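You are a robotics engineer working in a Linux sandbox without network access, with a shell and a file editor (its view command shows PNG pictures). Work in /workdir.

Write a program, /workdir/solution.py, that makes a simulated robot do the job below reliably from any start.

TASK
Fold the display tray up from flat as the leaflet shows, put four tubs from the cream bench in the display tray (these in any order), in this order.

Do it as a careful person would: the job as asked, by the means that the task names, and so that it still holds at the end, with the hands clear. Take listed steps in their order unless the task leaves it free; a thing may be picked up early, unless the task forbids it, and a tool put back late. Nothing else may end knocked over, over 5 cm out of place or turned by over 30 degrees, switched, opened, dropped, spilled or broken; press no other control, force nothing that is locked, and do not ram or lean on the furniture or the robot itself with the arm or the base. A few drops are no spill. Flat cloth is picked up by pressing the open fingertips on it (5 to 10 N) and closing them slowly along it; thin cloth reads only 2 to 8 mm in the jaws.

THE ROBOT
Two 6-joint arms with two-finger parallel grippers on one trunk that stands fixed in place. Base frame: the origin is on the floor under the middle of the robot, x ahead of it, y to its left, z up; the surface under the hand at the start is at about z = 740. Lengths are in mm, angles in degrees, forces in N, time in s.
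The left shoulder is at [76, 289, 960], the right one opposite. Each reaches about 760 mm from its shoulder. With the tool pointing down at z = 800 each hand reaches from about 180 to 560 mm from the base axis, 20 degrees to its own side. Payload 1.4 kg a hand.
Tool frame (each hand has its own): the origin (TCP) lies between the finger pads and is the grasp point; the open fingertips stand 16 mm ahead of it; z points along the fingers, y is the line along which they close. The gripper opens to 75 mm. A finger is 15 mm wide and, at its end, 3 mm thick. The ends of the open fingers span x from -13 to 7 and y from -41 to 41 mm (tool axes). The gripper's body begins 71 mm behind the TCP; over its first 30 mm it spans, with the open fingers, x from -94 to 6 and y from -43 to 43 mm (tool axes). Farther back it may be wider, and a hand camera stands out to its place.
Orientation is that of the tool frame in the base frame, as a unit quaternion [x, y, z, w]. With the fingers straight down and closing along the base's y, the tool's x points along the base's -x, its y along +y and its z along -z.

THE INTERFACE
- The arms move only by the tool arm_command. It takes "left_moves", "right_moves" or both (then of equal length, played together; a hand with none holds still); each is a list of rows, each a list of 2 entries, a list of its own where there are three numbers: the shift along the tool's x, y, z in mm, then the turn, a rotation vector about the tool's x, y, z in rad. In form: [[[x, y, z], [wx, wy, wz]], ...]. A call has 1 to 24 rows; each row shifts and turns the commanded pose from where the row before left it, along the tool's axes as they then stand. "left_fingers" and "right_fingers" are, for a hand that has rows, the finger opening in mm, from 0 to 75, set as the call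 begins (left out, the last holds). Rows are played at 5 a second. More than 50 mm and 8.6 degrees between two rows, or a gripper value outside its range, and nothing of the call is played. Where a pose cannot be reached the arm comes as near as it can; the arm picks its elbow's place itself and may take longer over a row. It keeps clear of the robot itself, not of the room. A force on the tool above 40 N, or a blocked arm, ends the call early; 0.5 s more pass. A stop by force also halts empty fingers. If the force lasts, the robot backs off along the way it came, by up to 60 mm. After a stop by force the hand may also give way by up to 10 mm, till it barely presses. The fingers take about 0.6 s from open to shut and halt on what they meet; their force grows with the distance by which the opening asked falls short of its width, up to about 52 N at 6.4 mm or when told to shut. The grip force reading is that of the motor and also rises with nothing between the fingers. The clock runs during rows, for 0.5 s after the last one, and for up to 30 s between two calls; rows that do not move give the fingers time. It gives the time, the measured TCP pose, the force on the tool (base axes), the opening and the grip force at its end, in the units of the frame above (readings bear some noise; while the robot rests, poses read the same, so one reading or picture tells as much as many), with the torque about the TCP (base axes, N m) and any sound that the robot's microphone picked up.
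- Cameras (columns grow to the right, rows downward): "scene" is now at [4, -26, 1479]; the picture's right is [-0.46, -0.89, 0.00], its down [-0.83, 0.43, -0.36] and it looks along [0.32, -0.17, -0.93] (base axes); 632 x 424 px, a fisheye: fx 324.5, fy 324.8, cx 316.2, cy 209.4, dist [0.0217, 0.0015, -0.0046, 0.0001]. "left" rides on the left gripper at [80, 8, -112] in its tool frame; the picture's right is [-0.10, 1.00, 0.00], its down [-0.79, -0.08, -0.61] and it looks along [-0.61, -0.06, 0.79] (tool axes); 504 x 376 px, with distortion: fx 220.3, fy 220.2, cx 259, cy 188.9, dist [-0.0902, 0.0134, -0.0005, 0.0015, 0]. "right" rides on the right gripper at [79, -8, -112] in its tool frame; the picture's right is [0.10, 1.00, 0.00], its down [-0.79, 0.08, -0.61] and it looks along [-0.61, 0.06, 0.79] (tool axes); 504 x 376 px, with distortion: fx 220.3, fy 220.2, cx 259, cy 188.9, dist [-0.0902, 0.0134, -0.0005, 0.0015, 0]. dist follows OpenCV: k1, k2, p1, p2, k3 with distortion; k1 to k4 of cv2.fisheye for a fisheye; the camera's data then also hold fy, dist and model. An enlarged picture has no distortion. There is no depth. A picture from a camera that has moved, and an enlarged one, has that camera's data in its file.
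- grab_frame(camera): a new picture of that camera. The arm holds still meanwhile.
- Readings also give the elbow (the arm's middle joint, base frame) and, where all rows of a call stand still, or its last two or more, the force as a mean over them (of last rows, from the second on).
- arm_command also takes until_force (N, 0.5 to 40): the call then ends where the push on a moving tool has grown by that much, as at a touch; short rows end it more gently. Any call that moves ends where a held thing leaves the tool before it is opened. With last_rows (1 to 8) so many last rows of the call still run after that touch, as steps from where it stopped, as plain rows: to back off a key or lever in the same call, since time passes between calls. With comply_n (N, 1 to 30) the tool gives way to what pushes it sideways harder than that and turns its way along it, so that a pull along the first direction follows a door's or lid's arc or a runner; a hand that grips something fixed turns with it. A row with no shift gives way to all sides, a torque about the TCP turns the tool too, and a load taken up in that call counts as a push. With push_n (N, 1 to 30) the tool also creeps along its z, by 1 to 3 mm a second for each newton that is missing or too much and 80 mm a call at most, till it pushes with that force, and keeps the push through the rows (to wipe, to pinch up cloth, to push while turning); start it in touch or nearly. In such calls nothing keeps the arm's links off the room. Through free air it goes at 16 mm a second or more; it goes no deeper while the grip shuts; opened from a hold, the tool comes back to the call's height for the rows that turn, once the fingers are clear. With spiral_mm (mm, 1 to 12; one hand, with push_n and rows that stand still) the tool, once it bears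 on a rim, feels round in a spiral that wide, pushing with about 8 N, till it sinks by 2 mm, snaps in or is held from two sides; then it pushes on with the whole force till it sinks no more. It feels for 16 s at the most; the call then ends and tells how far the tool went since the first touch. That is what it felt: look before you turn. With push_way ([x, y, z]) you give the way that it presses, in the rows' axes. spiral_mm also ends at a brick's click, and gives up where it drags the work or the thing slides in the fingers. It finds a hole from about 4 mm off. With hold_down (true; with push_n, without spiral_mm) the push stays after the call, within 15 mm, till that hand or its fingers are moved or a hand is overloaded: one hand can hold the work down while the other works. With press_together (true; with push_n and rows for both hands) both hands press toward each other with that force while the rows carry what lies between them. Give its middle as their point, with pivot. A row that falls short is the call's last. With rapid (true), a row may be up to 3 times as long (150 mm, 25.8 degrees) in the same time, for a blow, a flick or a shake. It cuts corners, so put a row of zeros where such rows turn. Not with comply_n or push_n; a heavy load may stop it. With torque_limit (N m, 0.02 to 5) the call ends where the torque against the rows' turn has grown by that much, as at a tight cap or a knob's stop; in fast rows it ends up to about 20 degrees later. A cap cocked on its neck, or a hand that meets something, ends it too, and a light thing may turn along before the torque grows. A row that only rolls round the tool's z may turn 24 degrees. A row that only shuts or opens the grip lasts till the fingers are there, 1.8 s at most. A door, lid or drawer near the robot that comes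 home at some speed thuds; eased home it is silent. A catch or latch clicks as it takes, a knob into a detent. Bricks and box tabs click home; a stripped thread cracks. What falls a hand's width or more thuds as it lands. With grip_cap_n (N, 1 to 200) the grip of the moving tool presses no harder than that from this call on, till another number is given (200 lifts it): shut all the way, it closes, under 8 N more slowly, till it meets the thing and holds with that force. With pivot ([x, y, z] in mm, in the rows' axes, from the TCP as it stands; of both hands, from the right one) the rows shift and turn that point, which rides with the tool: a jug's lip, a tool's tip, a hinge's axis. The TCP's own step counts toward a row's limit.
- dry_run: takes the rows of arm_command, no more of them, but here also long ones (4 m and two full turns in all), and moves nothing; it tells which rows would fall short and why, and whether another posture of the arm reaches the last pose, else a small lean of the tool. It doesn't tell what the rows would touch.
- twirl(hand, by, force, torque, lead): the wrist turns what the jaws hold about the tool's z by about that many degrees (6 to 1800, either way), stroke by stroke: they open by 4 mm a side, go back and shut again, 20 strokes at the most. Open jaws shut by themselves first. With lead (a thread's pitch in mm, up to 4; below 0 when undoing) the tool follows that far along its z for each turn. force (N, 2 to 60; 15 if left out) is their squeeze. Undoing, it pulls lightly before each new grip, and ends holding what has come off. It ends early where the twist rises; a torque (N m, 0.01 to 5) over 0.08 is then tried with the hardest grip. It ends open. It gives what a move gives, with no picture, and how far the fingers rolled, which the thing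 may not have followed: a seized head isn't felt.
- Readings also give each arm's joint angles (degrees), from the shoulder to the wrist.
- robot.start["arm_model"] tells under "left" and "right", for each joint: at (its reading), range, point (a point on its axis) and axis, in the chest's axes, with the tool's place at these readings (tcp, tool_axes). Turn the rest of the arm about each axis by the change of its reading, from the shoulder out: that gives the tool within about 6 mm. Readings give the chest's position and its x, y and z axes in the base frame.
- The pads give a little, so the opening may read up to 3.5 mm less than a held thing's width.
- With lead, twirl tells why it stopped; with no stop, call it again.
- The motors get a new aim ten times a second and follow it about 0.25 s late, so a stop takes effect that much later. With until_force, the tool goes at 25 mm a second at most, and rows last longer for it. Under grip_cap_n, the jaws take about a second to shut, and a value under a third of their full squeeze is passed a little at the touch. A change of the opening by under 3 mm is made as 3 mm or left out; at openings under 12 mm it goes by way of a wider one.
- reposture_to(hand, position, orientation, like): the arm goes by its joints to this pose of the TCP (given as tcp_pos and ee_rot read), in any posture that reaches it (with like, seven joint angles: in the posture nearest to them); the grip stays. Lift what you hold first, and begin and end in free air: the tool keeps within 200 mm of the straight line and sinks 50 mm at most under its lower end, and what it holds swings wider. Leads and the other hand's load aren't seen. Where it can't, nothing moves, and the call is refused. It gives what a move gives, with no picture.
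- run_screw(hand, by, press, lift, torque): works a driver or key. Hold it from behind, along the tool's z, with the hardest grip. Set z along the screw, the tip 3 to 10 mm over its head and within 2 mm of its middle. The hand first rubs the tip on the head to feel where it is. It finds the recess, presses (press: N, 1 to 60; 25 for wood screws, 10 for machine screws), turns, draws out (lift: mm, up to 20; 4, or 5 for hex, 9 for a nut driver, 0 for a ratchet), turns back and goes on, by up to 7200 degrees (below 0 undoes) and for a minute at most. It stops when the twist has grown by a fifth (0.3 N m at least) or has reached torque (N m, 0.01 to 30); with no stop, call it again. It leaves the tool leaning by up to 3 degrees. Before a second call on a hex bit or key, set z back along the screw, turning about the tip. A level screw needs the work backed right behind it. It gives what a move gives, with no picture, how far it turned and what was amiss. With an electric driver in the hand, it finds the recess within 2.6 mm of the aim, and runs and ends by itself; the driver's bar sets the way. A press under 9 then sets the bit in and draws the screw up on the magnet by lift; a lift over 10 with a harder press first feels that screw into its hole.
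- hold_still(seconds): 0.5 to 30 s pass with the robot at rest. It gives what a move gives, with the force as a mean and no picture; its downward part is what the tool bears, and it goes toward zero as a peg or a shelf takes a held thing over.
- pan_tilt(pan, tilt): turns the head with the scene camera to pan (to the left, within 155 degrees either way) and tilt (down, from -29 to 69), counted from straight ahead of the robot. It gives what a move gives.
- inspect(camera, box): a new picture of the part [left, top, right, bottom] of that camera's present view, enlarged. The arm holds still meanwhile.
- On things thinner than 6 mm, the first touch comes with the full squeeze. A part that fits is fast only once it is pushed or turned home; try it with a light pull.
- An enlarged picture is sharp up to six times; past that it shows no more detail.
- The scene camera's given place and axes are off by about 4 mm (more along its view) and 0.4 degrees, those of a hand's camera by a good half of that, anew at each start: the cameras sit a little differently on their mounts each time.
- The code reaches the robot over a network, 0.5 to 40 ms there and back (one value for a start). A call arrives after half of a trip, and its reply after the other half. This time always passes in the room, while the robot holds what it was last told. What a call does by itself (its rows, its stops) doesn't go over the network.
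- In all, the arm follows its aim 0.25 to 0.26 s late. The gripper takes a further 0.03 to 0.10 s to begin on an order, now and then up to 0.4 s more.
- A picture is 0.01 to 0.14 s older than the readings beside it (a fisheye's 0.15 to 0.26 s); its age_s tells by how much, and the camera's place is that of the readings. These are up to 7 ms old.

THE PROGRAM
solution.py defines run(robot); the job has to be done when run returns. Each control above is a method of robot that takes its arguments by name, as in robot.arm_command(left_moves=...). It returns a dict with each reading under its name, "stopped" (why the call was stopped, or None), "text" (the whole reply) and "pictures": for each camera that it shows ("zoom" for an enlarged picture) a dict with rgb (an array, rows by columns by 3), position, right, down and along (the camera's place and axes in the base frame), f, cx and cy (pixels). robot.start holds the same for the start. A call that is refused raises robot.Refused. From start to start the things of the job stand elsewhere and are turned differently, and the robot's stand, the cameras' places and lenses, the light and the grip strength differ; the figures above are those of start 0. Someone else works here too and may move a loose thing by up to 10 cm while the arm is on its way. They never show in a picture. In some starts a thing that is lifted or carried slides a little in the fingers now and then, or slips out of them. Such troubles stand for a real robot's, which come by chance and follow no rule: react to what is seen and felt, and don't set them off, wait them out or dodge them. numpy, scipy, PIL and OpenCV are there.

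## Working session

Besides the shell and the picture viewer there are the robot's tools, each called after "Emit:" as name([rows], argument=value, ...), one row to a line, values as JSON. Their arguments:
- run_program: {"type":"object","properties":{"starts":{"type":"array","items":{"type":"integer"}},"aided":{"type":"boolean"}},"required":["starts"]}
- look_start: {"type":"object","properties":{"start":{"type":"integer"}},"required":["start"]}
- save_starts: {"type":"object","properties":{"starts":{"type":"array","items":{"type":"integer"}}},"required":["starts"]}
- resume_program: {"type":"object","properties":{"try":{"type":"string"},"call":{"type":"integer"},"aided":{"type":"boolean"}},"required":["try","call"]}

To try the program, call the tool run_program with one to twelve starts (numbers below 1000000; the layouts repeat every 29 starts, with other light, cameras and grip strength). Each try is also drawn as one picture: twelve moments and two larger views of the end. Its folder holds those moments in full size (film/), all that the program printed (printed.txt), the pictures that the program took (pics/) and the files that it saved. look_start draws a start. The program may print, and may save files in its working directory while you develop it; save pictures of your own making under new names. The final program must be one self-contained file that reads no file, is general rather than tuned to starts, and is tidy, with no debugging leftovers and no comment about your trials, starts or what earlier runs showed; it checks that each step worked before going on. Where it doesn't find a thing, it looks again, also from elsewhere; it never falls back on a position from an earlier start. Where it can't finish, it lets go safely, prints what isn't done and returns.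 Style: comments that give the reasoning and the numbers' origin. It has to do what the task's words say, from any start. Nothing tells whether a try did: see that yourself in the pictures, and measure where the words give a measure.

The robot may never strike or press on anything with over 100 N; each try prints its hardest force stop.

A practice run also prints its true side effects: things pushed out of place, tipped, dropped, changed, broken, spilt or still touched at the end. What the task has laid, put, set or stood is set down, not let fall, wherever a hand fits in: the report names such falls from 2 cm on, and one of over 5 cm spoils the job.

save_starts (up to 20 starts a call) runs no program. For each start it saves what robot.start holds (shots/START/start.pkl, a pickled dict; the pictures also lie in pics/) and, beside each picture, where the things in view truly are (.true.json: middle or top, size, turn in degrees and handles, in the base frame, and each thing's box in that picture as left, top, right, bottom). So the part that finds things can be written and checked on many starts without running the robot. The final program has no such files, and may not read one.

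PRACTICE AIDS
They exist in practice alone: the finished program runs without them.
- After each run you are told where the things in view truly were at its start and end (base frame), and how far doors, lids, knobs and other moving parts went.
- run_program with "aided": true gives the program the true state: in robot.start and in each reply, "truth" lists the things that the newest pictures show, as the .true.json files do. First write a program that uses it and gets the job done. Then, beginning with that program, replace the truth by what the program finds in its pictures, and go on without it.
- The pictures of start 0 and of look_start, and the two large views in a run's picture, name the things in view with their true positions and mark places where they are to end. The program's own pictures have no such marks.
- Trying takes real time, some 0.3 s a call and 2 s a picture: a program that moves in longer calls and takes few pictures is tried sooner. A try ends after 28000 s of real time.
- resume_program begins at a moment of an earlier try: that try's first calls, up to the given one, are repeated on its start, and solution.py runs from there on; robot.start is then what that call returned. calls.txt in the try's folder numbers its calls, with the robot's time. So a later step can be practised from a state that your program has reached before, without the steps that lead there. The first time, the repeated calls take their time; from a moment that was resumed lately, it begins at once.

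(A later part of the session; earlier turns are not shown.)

```bash
cd /workdir && cat fin/a_base.py
```

```text
"""Fold the display tray up from its flat blank, then stand the four tubs in it.

A crease in this card springs back by 70 degrees or so, so every panel that has to stay up
on its own is first folded far past upright. One hand always pins the base while the other
folds, and both work best on the sides of the tray that face left and right. Hence the plan:

  1. find the blank, and calibrate the arms and cameras against its outline;
  2. stand the tubs aside, out of the way of the blank and the hands;
  3. slide the blank round until its long walls face left and right;
  4. fold up each long wall and fold in its two ears;
  5. swivel the tray by a quarter turn;
  6. raise each end wall, roll it over the ears and press its tabs into their slots;
  7. stand the tubs in the tray, two by two.

After every step the robot looks at the bench and picks the next step from what it sees, so a
step that missed, or a thing that was moved, is simply dealt with again.
Lengths are in mm, forces in N, and angles in degrees unless they are joint or hinge states.
"""
from collections import Counter, namedtuple
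from contextlib import suppress

import cv2
import numpy as np
from scipy.ndimage import map_coordinates, maximum_filter1d
from scipy.spatial.transform import Rotation

BENCH = 740.0
HANDS = ("right", "left")
SIDE = {"left": 1, "right": -1}
OTHER = {"left": "right", "right": "left"}
UP = np.array([0.0, 0.0, 1.0])
DOWN = np.diag([-1.0, 1.0, -1.0])  # fingers down, closing along y, camera toward the robot
TIP = 16.0                         # the fingertips stand this far ahead of the TCP


class Interrupted(Exception):
    """A step cannot go on as planned; the robot backs off and looks again."""


class Slipped(Interrupted):
    """What was between the fingers has left them."""


class Unfinished(Exception):
    """The job cannot be finished."""


# ---------------------------------------------------------------- geometry

def rot(vector):
    return cv2.Rodrigues(np.array(vector, float))[0]


def rotvec(R):
    return Rotation.from_matrix(R).as_rotvec()


def rot_x(degrees):
    return rot([np.radians(degrees), 0, 0])


def rot_y(degrees):
    return rot([0, np.radians(degrees), 0])


def rot_z(degrees):
    return rot([0, 0, np.radians(degrees)])


def norm(v):
    return np.linalg.norm(v, axis=-1)


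def unit(v):
    return np.asarray(v, float) / max(norm(v), 1e-9)


def heading(v):
    return np.degrees(np.arctan2(v[1], v[0]))


def wrap(angle, period):
    return (angle + period / 2) % period - period / 2


def degrees_between(A, B):
    return np.degrees(norm(rotvec(A.T @ B)))


def on_bench(xy, height=0.0):
    """The point or points at this height over the bench."""
    xy = np.asarray(xy, float)
    return np.concatenate([xy, np.full(xy.shape[:-1] + (1,), BENCH + height)], -1)


def grid(centre, half, step):
    a = np.arange(-half, half + 1e-6, step)
    return np.stack(np.meshgrid(a, a), -1).reshape(-1, 2) + centre


def distance_to_segment(points, a, b):
    share = np.clip((points - a) @ (b - a) / max(norm(b - a) ** 2, 1e-9), 0, 1)
    return norm(points - a - np.multiply.outer(share, b - a))


def carried_to(offset):
    """Maps a small motion (shift, turn) of one point of a body to that of a point nearby."""
    T = np.eye(6)
    T[:3, 3:] = -np.cross(offset, np.eye(3)).T
    return T


class Arm:
    """Kinematics of one arm: a turret, three parallel pitch joints and a two-axis wrist."""

    JOINTS = [0, 1, 3, 4, 5, 6]  # the third joint of the model is fixed
    BODY = 205.0                 # a wrist nearer than this to its turret meets the trunk

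    def __init__(self, model, chest):
        self.q0 = np.radians(np.array(model["at"])[self.JOINTS])
        self.limits = np.radians(np.array(model["range"])[self.JOINTS])
        self.limits[2, 0] += np.radians(20)  # a straighter elbow has no reach in reserve
        self.points = np.array(model["point"], float)[self.JOINTS] + chest
        self.axes = np.array([unit(a) for a in np.array(model["axis"])[self.JOINTS]])
        self.p0 = np.array(model["tcp"], float) + chest
        U, _, V = np.linalg.svd(np.array(model["tool_axes"], float).T)
        self.R0 = U @ V
        self.turret = self.points[0, :2]
        # The last two axes meet in the wrist point, which moves in the plane of the pitch joints.
        along = np.linalg.lstsq(np.c_[self.axes[4], -self.axes[5]],
                                self.points[5] - self.points[4], rcond=None)[0][0]
        wrist = self.points[4] + along * self.axes[4]
        self.wrist = self.R0.T @ (wrist - self.p0)
        radial = np.cross(self.axes[1], UP)
        self.azimuth = np.arctan2(radial[1], radial[0])
        plane = [complex((p[:2] - self.turret) @ radial[:2], p[2])
                 for p in (*self.points[1:4], wrist)]
        self.shoulder, self.links = plane[0], np.diff(plane)
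        self.pointing = complex(self.R0[:, 2] @ radial, self.R0[2, 2])

    def chain(self, q):
        """The tool's pose, and a point on and the direction of each joint's axis."""
        R, t, points, axes = np.eye(3), np.zeros(3), [], []
        for axis, point, turn in zip(self.axes, self.points, q - self.q0):
            points.append(R @ point + t)
            axes.append(R @ axis)
            R = R @ rot(axis * turn)
            t = points[-1] - R @ point
        return R @ self.p0 + t, R @ self.R0, np.array(points), np.array(axes)

    def pose(self, q):
        return self.chain(q)[:2]

    def jacobian(self, q):
        p, _, points, axes = self.chain(q)
        return np.vstack([np.cross(axes, p - points).T, axes.T])

    def gravity(self, q):
        """Torque (N m) on each joint from rough link masses; only its pattern matters."""
        p, R, points, axes = self.chain(q)
        masses = [(1, 1.4, points[1:3].mean(0)), (2, 1.0, points[2:4].mean(0)),
                  (3, 0.45, points[3:5].mean(0)), (4, 0.4, p + R @ [-44, 0, -160]),
                  (5, 0.7, p + R @ [-35, 0, -95])]
        torque = np.zeros(6)
        for link, mass, centre in masses:
            moments = np.cross(centre - points, -9.81e-3 * mass * UP)
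            torque[:link + 1] += (moments * axes).sum(1)[:link + 1]
        return torque

    def solve(self, p, R):
        """Elbow-up joint angles for a pose, or None beyond the reach."""
        wrist = p + R @ self.wrist
        out = wrist[:2] - self.turret
        azimuth = np.arctan2(out[1], out[0])
        turn = complex(R[:2, 2] @ unit(out), R[2, 2]) / self.pointing
        turn /= max(abs(turn), 1e-9)
        span = complex(norm(out), wrist[2]) - self.links[2] * turn - self.shoulder
        a, b, c = abs(self.links[0]), abs(self.links[1]), abs(span)
        if not abs(a - b) + 20 < c < a + b:
            return None
        upper = a * np.exp(1j * (np.angle(span) + np.arccos((a * a + c * c - b * b) / (2 * a * c))))
        pitch = -np.angle([upper / self.links[0], (span - upper) / self.links[1], turn])
        rest = (rot(UP * (azimuth - self.azimuth)) @ rot(self.axes[1] * pitch[2])).T @ R

        def about(axis, v, w):
            return np.arctan2(axis @ np.cross(v, w), v @ w - (axis @ v) * (axis @ w))

        fifth = about(self.axes[4], self.R0[:, 2], rest[:, 2])
        sixth = about(self.axes[5], self.R0[:, 0], rot(-self.axes[4] * fifth) @ rest[:, 0])
        q = self.q0 + [(azimuth - self.azimuth) * np.sign(self.axes[0, 2]),
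                       *np.diff(pitch, prepend=0), fifth, sixth]
        middle = self.limits.mean(1)
        return middle + wrap(q - middle, 2 * np.pi)

    def slack(self, p, R):
        """Degrees left to the nearest joint limit; 3 mm to the trunk count as one degree."""
        q = self.solve(p, R)
        if q is None:
            return -99.0
        joints = np.degrees(np.minimum(q - self.limits[:, 0], self.limits[:, 1] - q)).min()
        return min(joints, (norm((p + R @ self.wrist)[:2] - self.turret) - self.BODY) / 3)


# ---------------------------------------------------------------- pictures

# Axes (right, down, along) and place of each hand's camera in its tool frame.
MOUNT = {h: np.c_[unit([-0.1 * g, 0.995, 0]), unit([-0.786, -0.08 * g, -0.613]),
                  unit([-0.61, -0.063 * g, 0.79])] for h, g in SIDE.items()}
MOUNT_PLACE = {h: np.array([79.5, 8.0 * g, -112.0]) for h, g in SIDE.items()}


def project(pic, points):
    """Base-frame points to pixels, for pinhole, radially distorted and fisheye cameras."""
    d = np.asarray(points, float) - pic["position"]
    z = np.maximum(d @ pic["along"], 1e-3)
    x, y = d @ pic["right"] / z, d @ pic["down"] / z
    r2 = x * x + y * y
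    if pic.get("model") == "fisheye":
        r = np.sqrt(r2) + 1e-12
        t = np.arctan(r)
        scale = t * np.polyval([*pic["dist"][::-1], 1], t * t) / r
        x, y = x * scale, y * scale
    elif pic.get("model") == "radial":
        k1, k2, p1, p2, k3 = pic["dist"]
        scale = 1 + r2 * (k1 + r2 * (k2 + r2 * k3))
        x, y = (x * scale + 2 * p1 * x * y + p2 * (r2 + 2 * x * x),
                y * scale + p1 * (r2 + 2 * y * y) + 2 * p2 * x * y)
    return np.stack([x * pic["f"] + pic["cx"], y * pic.get("fy", pic["f"]) + pic["cy"]], -1)


def in_view(pic, points):
    """Within 60 degrees of the camera's axis, where its lens model holds."""
    d = points - pic["position"]
    return d @ pic["along"] > 0.5 * norm(d)


def sample(image, pixels, outside=0.0, order=1):
    return map_coordinates(image, [pixels[..., 1], pixels[..., 0]], order=order, cval=outside)


def displaced(pic, error):
    """The picture with its camera shifted and turned by this error."""
    R = rot(error[3:])
    return {**pic, "position": pic["position"] + error[:3],
            **{axis: R @ pic[axis] for axis in ("right", "down", "along")}}


def tealness(rgb):
    """Above 0.1 on the card's faces; near or below 0 on its cut edges, the bench and the arms."""
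    f = cv2.GaussianBlur(rgb.astype("f4"), (0, 0), 0.7)
    return ((f[..., 1] + f[..., 2]) / 2 - f[..., 0]) / (f.sum(-1) + 30)


def orangeness(rgb):
    """1 on a tub's orange, 0 on the cream bench and the tan edges of the card."""
    f = cv2.GaussianBlur(rgb.astype("f4"), (0, 0), 0.6)
    return np.clip(((f[..., 0] - f[..., 1]) / (f.sum(-1) + 30) - 0.09) / 0.1, 0, 1)


class TopView:
    """The scene picture laid on the bench's plane, x down the rows and y along them."""

    CELL = 4.0
    CORNER = np.array([40.0, -640.0])
    SHAPE = (225, 320)  # 900 by 1280 mm: all that the hands can reach

    def __init__(self, pic):
        self.eye = pic["position"]
        self.places = np.moveaxis(np.indices(self.SHAPE), 0, -1) * self.CELL + self.CORNER
        pixels = project(pic, on_bench(self.places)).astype("f4")
        self.rgb = cv2.remap(pic["rgb"], pixels[..., 0], pixels[..., 1], cv2.INTER_LINEAR)
        self.teal = tealness(self.rgb) > 0.09

    def cells(self, xy):
        return (np.asarray(xy) - self.CORNER)[..., ::-1] / self.CELL

    def cover(self, bodies):
        """The cells that these convex bodies hide from the camera."""
        mask = np.zeros(self.SHAPE, "u1")
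        for points in bodies:
            d = points - self.eye
            shadow = self.eye[:2] + d[:, :2] * (BENCH - self.eye[2]) / d[:, 2:]
            fill_hull(mask, self.cells(shadow))
        return mask


def fill_hull(mask, pixels):
    cv2.fillConvexPoly(mask, cv2.convexHull(np.round(pixels * 8).astype("i4")), 1, shift=3)


def disc(radius):
    return cv2.getStructuringElement(cv2.MORPH_ELLIPSE, (2 * radius + 1,) * 2)


class BenchMap:
    """How far each place is from the bench's edge, and from the leaflet that stands on it."""

    def __init__(self, view, blank):
        self.view = view
        rgb = cv2.GaussianBlur(view.rgb.astype("f4"), (0, 0), 1)
        things = cv2.dilate(blank | (orangeness(view.rgb) > 0.3), disc(4)) > 0
        # Most of a ring round the blank is bench. Shade and the lens darken it by up to a
        # quarter but keep its hue; the floor is darker still and the walls differ in hue.
        ring = (cv2.dilate(blank, disc(20)) > 0) & ~things
        ratio = rgb / np.median(rgb[ring], axis=0)
        level = ratio.mean(-1)
        alike = (level > 0.74) & (np.ptp(ratio, axis=-1) < 0.13 * level)
        alike = cv2.morphologyEx(alike.astype("u1"), cv2.MORPH_OPEN, disc(3))
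        labels = cv2.connectedComponents(alike | things)[1]
        own = labels == np.bincount(labels[blank > 0]).argmax()
        # The bench is convex, which cuts off a part of the blank that overhangs its edge.
        hull = np.zeros_like(alike)
        fill_hull(hull, np.argwhere(own & (alike > 0))[:, ::-1])
        bench = hull & cv2.morphologyEx(own.astype("u1"), cv2.MORPH_CLOSE, disc(6))
        # The leaflet stands beyond the blank. It shows by its teal drawings, some of them pale,
        # which lie within 60 mm of each other and have a margin of 30 mm round them.
        drawings = (tealness(view.rgb) > 0.03) & (cv2.dilate(blank, disc(6)) == 0)
        drawings &= view.places[..., 0] > view.places[blank > 0, 0].mean()
        drawings = cv2.morphologyEx(drawings.astype("u1"), cv2.MORPH_OPEN, disc(2))
        groups = cv2.connectedComponents(cv2.dilate(drawings, disc(8)))[1] * drawings
        leaflet = np.zeros_like(alike)
        if groups[view.teal].any():
            boldest = 1 + np.bincount(groups[view.teal])[1:].argmax()
            fill_hull(leaflet, np.argwhere(groups == boldest)[:, ::-1])
        self.leaflet = np.minimum(self.depth(1 - leaflet), 1000) - 30
        bench |= hull & (self.leaflet < 30)
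        self.edge = self.depth(bench) - self.depth(1 - bench)

    def depth(self, mask):
        return cv2.distanceTransform(mask, cv2.DIST_L2, 5) * self.view.CELL

    def to_edge(self, xy):
        return sample(self.edge, self.view.cells(xy), -100)

    def to_leaflet(self, xy):
        return sample(self.leaflet, self.view.cells(xy), -100)


# ---------------------------------------------------------------- the tubs

TUB_RADIUS, TUB_HEIGHT = 24.5, 80.0


def tub_rings(pic, orange, places):
    """A function that gives the orange share of a ring round an upright tub at each place.

    The ring's angles count from the tub's far side, as seen from the camera."""
    away = places - pic["position"][:2]
    azimuth = np.arctan2(away[:, 1], away[:, 0])[:, None]

    def ring(radius, height, angles):
        a = azimuth + np.radians(angles)
        points = on_bench(places[:, None] + radius * np.stack([np.cos(a), np.sin(a)], -1), height)
        # What lies outside the picture speaks neither for nor against a tub.
        return np.where(in_view(pic, points), sample(orange, project(pic, points), 0.3), 0.3).mean(1)

    return ring


def tub_fit(pic, orange, places, margin):
    """Near 1 where orange ends at the lid's far rim and at the near side of the foot."""
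    ring = tub_rings(pic, orange, places)
    far, near = np.arange(-90, 91, 15), np.arange(120, 241, 15)
    lid = ring(TUB_RADIUS - margin, TUB_HEIGHT, far) - ring(TUB_RADIUS + margin, TUB_HEIGHT, far)
< truncated lines 365-419 >
... sx in (-1, 1):
        parent = "base"
        for name, *size in (("outer", END_CREASE, 136.3, 82.8, 82.8),
                            ("top", 136.3, 143.1, 78.6, 78.6), ("inner", 143.1, 189, 78.6, 76.1)):
            panels[name, sx] = Panel(parent, (size[0] * sx, 0, CARD / 2), (0, -sx, 0),
                                     np.multiply(box(*size), (sx, 1)))
            parent = (name, sx)
    return panels


def outline_samples(outline):
    """Points every 5 mm round a panel, and the outline's direction there; the tabs are left out."""
    corners = np.c_[outline, np.zeros(len(outline))]
    points, tangents = [], []
    for a, b in zip(corners, np.roll(corners, -1, 0)):
        count = int(norm(b - a) / 5)
        for i in range(count):
            p = a + (b - a) * (i + 0.5) / count
            if not (abs(p[0]) > 188 and 24 < abs(p[1]) < 62):
                points.append(p)
                tangents.append(unit(b - a))
    return np.array(points), np.array(tangents)


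PANELS = lay_out_panels()
HINGES = list(PANELS)[1:]
SAMPLES = {name: outline_samples(panel.outline) for name, panel in PANELS.items()}


def panel_frames(state):
    """Pose of each panel for a tray state: x, y, yaw and the hinge angles, in radians."""
    frames = {"base": (rot(UP * state[2]), on_bench(state[:2]))}
    for name, angle in zip(HINGES, state[3:]):
        panel = PANELS[name]
        R, t = frames[panel.parent]
        M = rot(np.multiply(panel.axis, angle))
        frames[name] = (R @ M, R @ (panel.pivot - M @ panel.pivot) + t)
    return frames


def panel_edges(state):
    """For each panel, its outline on the lower face and on the upper face, and the direction."""
    edges = []
    for name, (R, t) in panel_frames(state).items():
        points, tangents = SAMPLES[name]
        lower = points @ R.T + t
        edges.append(np.array([lower, lower + CARD * R[:, 2], tangents @ R.T]))
    return edges


def panel_bodies(state):
    return [np.vstack(edge[:2]) for edge in panel_edges(state)]


def normals(pic, points, tangents):
    """Unit normals of the outline in the picture, and the pixels per mm along it."""
    d = project(pic, points + tangents) - project(pic, points)
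    scale = norm(d) + 1e-9
    return np.c_[d[:, 1], -d[:, 0]] / scale[:, None], scale


def silhouette(pic, state):
    """The outline samples on the tray's silhouette: face, index, pixel and outward normal."""
    mask = np.zeros(pic["rgb"].shape[:2], "u1")
    for body in panel_bodies(state):
        body = body[in_view(pic, body)]
        if len(body) > 2:
            fill_hull(mask, project(pic, body))
    lower, upper, tangents = np.concatenate(panel_edges(state), axis=1)
    a, b = project(pic, lower), project(pic, upper)
    across, scale = normals(pic, lower, tangents)
    usable = in_view(pic, lower) & (scale > 0.25 * pic["f"] / norm(lower - pic["position"]))
    parts = []
    for normal in (across, -across):
        face = (((b - a) * normal).sum(1) > 0).astype(int)
        pixels = np.where(face[:, None], b, a)
        free = [sample(mask, pixels + k * normal, 1, order=0) == 0 for k in (2, 5)]
        keep = np.flatnonzero(usable & free[0] & free[1])
        parts.append((face[keep], keep, pixels[keep], normal[keep]))
    return [np.concatenate(pair) for pair in zip(*parts)]


def find_edges(red, teal, pixels, normal, reach):
    """Along each normal, the steepest rise in red that has teal before it and none after."""
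    steps = np.arange(-reach - 4, reach + 4.01, 0.5)
    line = pixels[:, None] + steps[:, None] * normal[:, None]
    r, t = sample(red, line, np.nan), sample(teal, line, np.nan)
    steps = steps[8:-8]
    rise = np.nan_to_num(r[:, 10:-6] - r[:, 6:-10])
    valid = (t[:, :-16] > 0.07) & (t[:, 16:] < 0.04) & (r[:, 16:] > r[:, :-16] + 25)
    score = np.where(valid, rise, 0) * (1 - 0.5 * np.abs(steps) / reach)
    i, j = np.arange(len(pixels)), score.argmax(1).clip(1, len(steps) - 2)
    a, b, c = rise[i, j - 1], rise[i, j], rise[i, j + 1]
    peak = steps[j] + 0.5 * np.clip(0.5 * (a - c) / np.minimum(a - 2 * b + c, -1e-6), -1, 1)
    return pixels + normal * peak[:, None], score[i, j] > 10


def cut_edge_fit(pic, teal, state, name):
    """How well the tan top edge of a wall or an ear shows where this state puts it (0 to 1)."""
    points, tangents = SAMPLES[name]
    top = np.abs(points[:, 1]) > 113
    top &= np.abs(points[:, 0]) > 100 if name[0] == "ear" else np.abs(points[:, 0]) < 80
    R, t = panel_frames(state)[name]
    points = (points[top] + UP * CARD / 2) @ R.T + t
    step = normals(pic, points, tangents[top] @ R.T)[0]
    step *= (pic["f"] / norm(points - pic["position"]))[:, None]
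    pixels = project(pic, points)
    on, beside = ([sample(teal, pixels + mm * step, 0.05) for mm in offsets]
                  for offsets in ((-1, 0, 1), (-4.5, 4.5)))
    return np.mean((np.min(on, 0) < 0.06) & (np.max(beside, 0) > 0.09))


def find_fingertips(pic, expected):
    """Pixels of the two dark fingertips, which point up the picture, or None."""
    grey = cv2.GaussianBlur(pic["rgb"][..., 1].astype("f4"), (0, 0), 0.8)
    mm = pic["f"] / 150  # the tips are 150 mm from the camera
    tips = []
    for u, v in expected:
        x0, y0 = max(int(u - 9 * mm), 0), max(int(v - 9 * mm), 0)
        patch = grey[y0:int(v + 14 * mm), x0:int(u + 9 * mm)]
        ground = np.percentile(patch[:int(3 * mm)], 20)
        finger = np.percentile(patch[-int(4 * mm):], 15)
        if ground < finger + 35:
            return None
        _, labels, stats, _ = cv2.connectedComponentsWithStats(
            (patch < (ground + finger) / 2).astype("u1"))
        rows, columns = np.nonzero(labels == 1 + stats[1:, cv2.CC_STAT_AREA].argmax())
        if rows.min() < 2:
            return None
        tips.append([x0 + columns[rows < rows.min() + 1.5 * mm].mean(), y0 + rows.min() - 0.5])
    return np.array(tips)


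class Belief:
    """One Kalman filter over the errors of the arms and cameras and the state of the tray.

    The hands truly lie several degrees off their readings, which is over 10 mm at the
    fingertips, and a 3 mm edge has to be met. So each arm has, in this order: six joint
    offsets, six joint sags per N m, its base's error and its camera's error."""

    ARM = {"left": np.arange(0, 24), "right": np.arange(24, 48)}
    SCENE, TRAY = np.arange(48, 54), np.arange(54, 69)
    PLAY = np.arange(69, 75)  # what the model leaves out: new for each picture
    SIZE = 75

    def __init__(self, arms):
        self.arms = arms
        rad = np.radians
        arm = np.r_[rad([1, 2, 2, 2.5, 1, 2.5]), rad([0.01, 0.15, 0.15, 0.5, 0.5, 0.3]),
                    2, 2, 2, rad([0.4] * 3), 1.5, 1.5, 3, rad([0.25] * 3)]
        spread = np.r_[arm, arm, 3, 3, 5, rad([0.4] * 3), 50, 50, 0.3, [1e-4] * 12, [1] * 6]
        self.x, self.P = np.zeros(self.SIZE), np.diag(spread ** 2)

    @property
    def tray(self):
        return self.x[self.TRAY]

    @property
    def centre(self):
        return self.tray[:2]

    @property
    def yaw(self):
        return np.degrees(self.tray[2])

    def hinge(self, *name):
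        return np.degrees(self.tray[3 + HINGES.index(name)])

    def reset(self, index, value, spread):
        self.P[index, :] = self.P[:, index] = 0
        self.P[index, index] = np.square(spread)
        self.x[index] = value

    def set_pose(self, centre, yaw, spread):
        """Forgets the tray's pose; a spread in mm stands for 0.4 degrees per mm as well."""
        self.reset(self.TRAY[:3], [*centre, np.radians(yaw)], [spread, spread, spread * 0.007])

    def set_hinge(self, name, degrees, spread=3):
        self.reset(self.TRAY[3 + HINGES.index(name)], np.radians(degrees), np.radians(spread))

    def hand_map(self, hand, p, R):
        """The matrix that turns the state into the hand's error (shift, turn) at this reading."""
        arm, A = self.arms[hand], np.zeros((6, self.SIZE))
        q = arm.solve(p, R)
        if q is not None:
            J = arm.jacobian(q)
            A[:, self.ARM[hand][:18]] = np.c_[J, J * arm.gravity(q), carried_to(p - arm.points[0])]
        return A

    def true_pose(self, hand, p, R):
        error = self.hand_map(hand, p, R) @ self.x
        return p + error[:3], rot(error[3:]) @ R

    def reading_for(self, hand, p, R):
        """What the hand has to read in order to be truly at this pose."""
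        reading = (p, R)
        for _ in range(2):
            error = self.hand_map(hand, *reading) @ self.x
            reading = (p - error[:3], rot(-error[3:]) @ R)
        return reading

    def camera_map(self, pic, hand=None, reading=None):
        """The matrix that turns the state into the error of the scene camera or a hand's."""
        if hand is None:
            return np.eye(self.SIZE)[self.SCENE]
        self.reset(self.PLAY, 0, np.r_[[0.6] * 3, np.radians([0.25] * 3)])
        A = self.hand_map(hand, *reading)
        A[:, self.PLAY] = np.eye(6)
        A = carried_to(pic["position"] - reading[0]) @ A
        A[:, self.ARM[hand][18:]] = np.kron(np.eye(2), reading[1] @ MOUNT[hand])
        return A

    def corrected(self, pic, hand=None, reading=None):
        return displaced(pic, self.camera_map(pic, hand, reading) @ self.x)

    def see_fingertips(self, pic, hand, reading, opening):
        """Ties the hand's camera to its own fingertips (at x = 6 in the tool's frame)."""
        p, R = reading
        tips = np.array([p + R @ [6, g * (opening / 2 + 1.2), TIP] for g in (1, -1)])
        index, axes = self.ARM[hand][18:], np.kron(np.eye(2), R @ MOUNT[hand])

        def pixels(error):
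            return project(displaced(pic, axes @ error), tips).ravel()

        expected = pixels(self.x[index])
        seen = find_fingertips(pic, expected.reshape(2, 2))
        if seen is None:
            return False
        J = np.zeros((4, self.SIZE))
        J[:, index] = np.array([pixels(self.x[index] + d) - expected
                                for d in np.eye(6) * 1e-4]).T / 1e-4
        noise = np.eye(4) * (0.12 * pic["f"] / 150) ** 2
        gain = self.P @ J.T @ np.linalg.inv(J @ self.P @ J.T + noise)
        self.x = self.x + gain @ (seen.ravel() - expected)
        self.P = self.P - gain @ J @ self.P
        return True

    def see_tray(self, pic, hand=None, reading=None, least=0.35):
        """Fits the silhouette, coarse to fine. A fit is refused if less than the least share of
        the outline was found, or if it lies more than nine standard deviations off."""
        M = np.vstack([self.camera_map(pic, hand, reading), np.eye(self.SIZE)[self.TRAY]])
        prior, C = M @ self.x, M @ self.P @ M.T
        firmness, z = np.linalg.inv(C), prior
        red = cv2.GaussianBlur(pic["rgb"][..., 0].astype("f4"), (0, 0), 0.6)
        teal = tealness(pic["rgb"])
        mm = pic["f"] / (220 if hand else 900)  # pixels per mm at the usual distance
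        for reach in (24, 24, 12, 6, 3, 3) if hand else (16, 12, 6, 3, 3):
            face, index, pixels, normal = silhouette(displaced(pic, z[:6]), z[6:])
            if len(index) < 20:
                return False
            edge, found = find_edges(red, teal, pixels, normal, max(reach * mm, 3))

            def misfit(z):
                points = np.concatenate(panel_edges(z[6:]), axis=1)[face, index]
                return ((project(displaced(pic, z[:6]), points) - edge) * normal).sum(1)[found]

            r = misfit(z)
            J = np.zeros((len(r), len(z)))
            for j in np.flatnonzero(np.diag(C) > 4e-8):
                J[:, j] = (misfit(z + np.eye(len(z))[j] * 1e-4) - r) / 1e-4
            scale, dz = max(reach / 6, 0.6) * mm, np.zeros(len(z))
            for _ in range(5):
                # Cauchy weights shed what the hands hide; three neighbours count as one sample.
                weight = 1 / (3 * (scale ** 2 + (r + J @ dz) ** 2))
                H = (J.T * weight) @ J
                dz = -np.linalg.solve(H + firmness, (J.T * weight) @ r + firmness @ (z - prior))
            z, r = z + dz, r + J @ dz
        self.quality = (np.abs(r) < 1.5 * mm).sum() / len(index), (z - prior) @ firmness @ (z - prior)
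        if self.quality[0] < least or self.quality[1] > 80:
            return False
        gain = self.P @ M.T @ firmness
        self.x = self.x + gain @ (z - prior)
        P = self.P - gain @ (C - np.linalg.inv(H + firmness)) @ gain.T
        self.P = (P + P.T) / 2
        return True

    def search_tray(self, view):
        """Slides the tray's shape over the whole top view at every yaw, and takes the best."""
        evidence = np.where(view.teal, 1, -1).astype("f4")
        pad = 60  # cells: half the blank's diagonal and the walls' parallax
        evidence = cv2.copyMakeBorder(evidence, *[pad] * 4, cv2.BORDER_CONSTANT, value=-1)
        best = (0, None, None)
        middle = view.places.mean((0, 1))
        column, row = np.round(view.cells(middle)).astype(int)
        for yaw in self.yaw + np.arange(-90, 90, 4):
            mask = view.cover(panel_bodies(np.r_[middle, np.radians(yaw), self.tray[3:]]))
            shape = np.pad(mask, pad)[row:row + 2 * pad + 1, column:column + 2 * pad + 1]
            fit = cv2.matchTemplate(evidence, shape.astype("f4"), cv2.TM_CCORR) / shape.sum()
            if fit.max() > best[0]:
                best = (fit.max(), view.places[np.unravel_index(fit.argmax(), fit.shape)], yaw)
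        if best[1] is not None:
            self.set_pose(best[1], best[2], 12)
        return best[1] is not None

    def classify_end(self, view, end, inner):
        """Tells by the teal that it shows whether an end is shut, half rolled or lying open.

        How far the inner wall of a half rolled end is bent hardly shows, so that is given."""
        names = [(part, end) for part in ("outer", "top", "inner")]
        shapes = [(90, 90, 90), (50, 50, inner), (36, 40, inner),
                  *((angle, 3, 3) for angle in range(0, 61, 10))]
        evidence, scores = np.where(view.teal, 1, -1), []
        for shape in shapes:
            state = self.tray
            state[[3 + HINGES.index(name) for name in names]] = np.radians(shape)
            scores.append((evidence * view.cover(panel_bodies(state))).sum())
        best = int(np.argmax(scores))
        for name, angle in zip(names, shapes[best]):
            self.set_hinge(name, angle, spread=6 if best else 1)

    def measure_hinge(self, pic, name, angles):
        """Takes for a wall or an ear the angle at which its top edge shows best."""
        teal, state, fits = tealness(pic["rgb"]), self.tray, []
        for angle in angles:
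            state[3 + HINGES.index(name)] = np.radians(angle)
            fits.append(cut_edge_fit(pic, teal, state, name))
        fits = np.array(fits)
        if fits.max() < 0.5:
            return False
        best = (np.abs(angles - angles[fits.argmax()]) < 10) & (fits > fits.max() - 0.15)
        self.set_hinge(name, angles[best].mean(), 2)
        return True
```

```bash
cd /workdir && cat fin/b_motion.py
```

```text
# ---------------------------------------------------------------- moving the hands

# A true pose of the TCP, and the force that the tool is to exert at one of its points.
Aim = namedtuple("Aim", "p R force at", defaults=(None, (0, 0, TIP)))


class Hands:
    """Moves the hands through true poses, leading the soft joints by their load and friction."""

    STIFFNESS = np.array([250, 300, 220, 22, 15, 10.0])      # N m per rad of each joint's give
    FRICTION = np.radians([0.08, 0.28, 0.2, 0.6, 0.6, 0.7])  # how far each trails its aim
    ROW_MM, ROW_DEGREES = 38, 5.5  # the limits of a row, less room for that lead

    def __init__(self, robot, arms, belief):
        self.robot, self.arms, self.belief = robot, arms, belief
        self.reply = robot.start
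        self.clicks = 0
        self.meant, self.sent, self.lead = {}, {}, {}
        for hand in HANDS:
            self.count_from(hand, self.reading(hand))

    def count_from(self, hand, pose):
        """Rows are relative, so the commanded pose has to be tracked here."""
        self.meant[hand] = self.sent[hand] = pose
        self.lead[hand] = np.zeros(6)

    def reading(self, hand):
        return (np.array(self.reply[hand + "_tcp_pos"], float),
                Rotation.from_quat(self.reply[hand + "_ee_rot"]).as_matrix())

    def pose(self, hand):
        return self.belief.true_pose(hand, *self.reading(hand))

    def opening(self, hand):
        return self.reply[hand + "_gripper_width"]

    def command_for(self, hand, aim):
        """The joints are springs: to push, the command lies beyond the pose by their give."""
        arm = self.arms[hand]
        p, R = self.belief.reading_for(hand, aim.p, aim.R)
        q = arm.solve(p, R)
        if aim.force is None or q is None:
            return p, R
        torque = arm.jacobian(q).T @ np.r_[aim.force, np.cross(R @ aim.at, aim.force)] / 1000
        return arm.pose(q + torque / self.STIFFNESS)

    def reaches(self, hand, aims, spare=2):
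        return all(self.arms[hand].slack(*self.command_for(hand, aim)) > spare for aim in aims)

    def row(self, hand, pose):
        arm = self.arms[hand]
        before, after = arm.solve(*self.meant[hand]), arm.solve(*pose)
        self.meant[hand] = pose
        if before is not None and after is not None:
            self.lead[hand] = np.clip(self.lead[hand] + 2 * (after - before),
                                      -self.FRICTION, self.FRICTION)
            pose = arm.pose(after + self.lead[hand])
        (p, R), self.sent[hand] = self.sent[hand], pose
        return [(R.T @ (pose[0] - p)).tolist(), rotvec(R.T @ pose[1]).tolist()]

    def play(self, paths, fingers=None, **options):
        """Plays one commanded pose a row; a hand whose path has ended waits for the other."""
        options.update({hand + "_fingers": opening for hand, opening in (fingers or {}).items()})
        length = max(map(len, paths.values()))
        for first in range(0, length, 24):
            before = dict(self.meant), dict(self.sent), dict(self.lead)
            rows = {hand + "_moves": [self.row(hand, path[min(i, len(path) - 1)])
                                      for i in range(first, min(first + 24, length))]
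                    for hand, path in paths.items()}
            try:
                self.reply = self.robot.arm_command(**rows, **options)
            except self.robot.Refused as refusal:
                self.meant, self.sent, self.lead = before
                raise Interrupted(f"refused: {refusal}") from None
            self.clicks += self.reply["text"].count("click")
            if self.reply["stopped"] or "out of reach" in self.reply["text"]:
                for hand in paths:
                    self.count_from(hand, self.reading(hand))
                reason = self.reply["stopped"] or "a pose is out of reach"
                raise (Slipped if "left the tool" in reason else Interrupted)(reason)

    def move(self, aims, step=30, **options):
        """Straight lines through each hand's aims, at most step mm a row."""
        paths = {}
        for hand, stops in aims.items():
            paths[hand] = path = []
            p, R = self.meant[hand]
            for aim in [stops] if isinstance(stops, Aim) else stops:
                p1, R1 = self.command_for(hand, aim)
                count = 1 + int(max(norm(p1 - p) / step, degrees_between(R, R1) / self.ROW_DEGREES))
                path += [(p + (p1 - p) * u, R @ rot(rotvec(R.T @ R1) * u))
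                         for u in np.arange(1, count + 1) / count]
                p, R = p1, R1
        self.play(paths, **options)

    def swing(self, aims, **options):
        """Through free air in joint space, where no limit can lie between two reachable poses."""
        paths = {}
        for hand, aim in aims.items():
            arm = self.arms[hand]
            if not self.reaches(hand, [aim], 0):
                raise Interrupted(f"the {hand} hand cannot get to {aim.p.round()}")
            q0, q1 = arm.solve(*self.meant[hand]), arm.solve(*self.command_for(hand, aim))
            if q0 is None:
                q0 = np.radians(self.reply[hand + "_joint angles"])[Arm.JOINTS]
            tenths = [arm.pose(q) for q in np.linspace(q0, q1, 11)]
            pace = max(max(norm(a[0] - b[0]) / self.ROW_MM, degrees_between(a[1], b[1]) / self.ROW_DEGREES)
                       for a, b in zip(tenths, tenths[1:]))
            paths[hand] = [arm.pose(q) for q in np.linspace(q0, q1, int(10 * pace) + 2)[1:]]
        self.play(paths, **options)

    def grip(self, hand, opening, force=200, rows=1):
        self.play({hand: [self.meant[hand]] * rows}, {hand: opening}, grip_cap_n=force)

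    def settle(self, hand):
        """Sends the hand, in free air, to where it is: the commanded pose is then known exactly."""
        p, R = self.reading(hand)
        try:
            self.reply = self.robot.reposture_to(
                hand=hand, position=p.tolist(), orientation=Rotation.from_matrix(R).as_quat().tolist(),
                like=list(self.reply[hand + "_joint angles"]))
        except self.robot.Refused:
            pass
        self.count_from(hand, (p, R))


def toward(degrees):
    """Unit vector in a side's frame, turned up from outward about the side's crease."""
    return np.array([np.cos(np.radians(degrees)), 0, np.sin(np.radians(degrees))])


class Side:
    """One side of the tray: U points outward through it, V along it, and Z up from the bench."""

    def __init__(self, belief, outward, sign, stretch=0):
        self.belief, self.outward, self.sign, self.stretch = belief, np.array(outward), sign, stretch
        self.along = np.cross(self.outward, [0, 0, 1]) * sign

    @classmethod
    def facing(cls, belief, hand):
        """The side that faces this hand, with V pointing away from the robot."""
        outward = max([(1, 0, 0), (-1, 0, 0), (0, 1, 0), (0, -1, 0)],
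                      key=lambda axis: (rot_z(belief.yaw) @ axis)[1] * SIDE[hand])
        # Upright, a hand serves a tray up to 475 mm from its turret. Each degree of lean
        # toward the robot adds 2.5 mm to that, as the wrist is 160 mm up the tool.
        distance = norm(belief.centre - belief.arms[hand].turret)
        return cls(belief, outward, SIDE[hand], max(distance - 475, 0) / 2.5)

    @property
    def axes(self):
        return rot_z(self.belief.yaw) @ np.c_[self.outward, self.along, UP]

    def point(self, *place):
        return on_bench(self.belief.centre) + self.axes @ place

    def aim(self, place, lean, back=0, force=None, offset=0):
        """Fingertips at this place, closing along U, with the hand's camera on the -V side.

        The hand leans outward by lean and toward -V by back. The offset moves the working
        point outward from between the fingertips, onto one finger."""
        A = self.axes @ rot_y(lean) @ rot_x(back + self.stretch)
        y, z = A[:, 0] * self.sign, -A[:, 2]
        R, at = np.c_[np.cross(y, z), y, z], np.array([0, offset * self.sign, TIP])
        return Aim(self.point(*place) - R @ at, R, None if force is None else self.axes @ force, at)

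    def place_of(self, pose, offset=0):
        p, R = pose
        return self.axes.T @ (p + R @ [0, offset * self.sign, TIP] - self.point(0, 0, 0))
```

```bash
cd /workdir && sed -n 360,425p fin/a_base.py
```

```text
def tub_fit(pic, orange, places, margin):
    """Near 1 where orange ends at the lid's far rim and at the near side of the foot."""
    ring = tub_rings(pic, orange, places)
    far, near = np.arange(-90, 91, 15), np.arange(120, 241, 15)
    lid = ring(TUB_RADIUS - margin, TUB_HEIGHT, far) - ring(TUB_RADIUS + margin, TUB_HEIGHT, far)
    foot = ring(TUB_RADIUS - margin, 14, near) - ring(TUB_RADIUS + margin, 0, near)
    inside = np.minimum(ring(TUB_RADIUS / 2, TUB_HEIGHT, np.arange(0, 360, 45)),
                        ring(TUB_RADIUS - margin, TUB_HEIGHT, near))
    return 0.55 * lid + 0.25 * foot + 0.2 * inside


def find_tubs(pic, centre, half):
    """Places of the upright tubs within a square."""
    orange = orangeness(pic["rgb"])
    places = grid(centre, half, 4)
    places = places[sample(orange, project(pic, on_bench(places, TUB_HEIGHT))) > 0.2]
    fit = tub_fit(pic, orange, places, 4.5) if len(places) else np.zeros(1)
    tubs = []
    while fit.max() > 0.55:
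        rough = places[fit.argmax()]
        near = grid(rough, 5, 0.5)
        fine = tub_fit(pic, orange, near, 2.5)
        tubs.append(np.average(near, axis=0, weights=np.maximum(fine - fine.max() + 0.03, 0)))
        fit[norm(places - rough) < 42] = 0
    return tubs


def lid_shows(pic, places):
    """Whether a tub stands at each place in the tray, where the walls hide its foot.

    Only the near half of the lid counts: behind the far half, the next tub may show."""
    ring = tub_rings(pic, orangeness(pic["rgb"]), places)
    return sum(ring(radius, TUB_HEIGHT + CARD, np.arange(110, 251, 20)) for radius in (6, 14)) > 1.3


# ---------------------------------------------------------------- the blank

# The tray's frame has X along the long walls, Y across them, and its origin under the base's
# middle. Sizes are those of the blank's outline and creases as the cameras show them.
CARD = 3.0
WALL_CREASE, EAR_CREASE, END_CREASE = 81.5, 85.0, 88.3
WALL = 48.0    # height of every wall
FLAP = 100.7   # outer wall, top strip and inner wall together
Panel = namedtuple("Panel", "parent pivot axis outline")


def lay_out_panels():
    def box(x0, x1, y0, y1):
        return [(x0, -y0), (x1, -y1), (x1, y1), (x0, y0)]

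    panels = {"base": Panel(None, None, None, box(-END_CREASE, END_CREASE, *[WALL_CREASE] * 2))}
    wall = [(-85.3, WALL_CREASE), (85.3, WALL_CREASE), (85.3, 129.5), (-85.3, 129.5)]
    ear = [(85, 84), (158, 84), (162.2, 88), (162.2, 112), (137, 124.2), (85, 127.6)]
    for sy in (-1, 1):
        panels["wall", sy] = Panel("base", (0, WALL_CREASE * sy, CARD / 2), (sy, 0, 0),
                                   np.multiply(wall, (1, sy)))
        for sx in (-1, 1):
            panels["ear", sy, sx] = Panel(("wall", sy), (EAR_CREASE * sx, 0, CARD / 2), (0, -sx, 0),
                                          np.multiply(ear, (sx, sy)))
    for sx in (-1, 1):
        parent = "base"
        for name, *size in (("outer", END_CREASE, 136.3, 82.8, 82.8),
                            ("top", 136.3, 143.1, 78.6, 78.6), ("inner", 143.1, 189, 78.6, 76.1)):
            panels[name, sx] = Panel(parent, (size[0] * sx, 0, CARD / 2), (0, -sx, 0),
                                     np.multiply(box(*size), (sx, 1)))
            parent = (name, sx)
```

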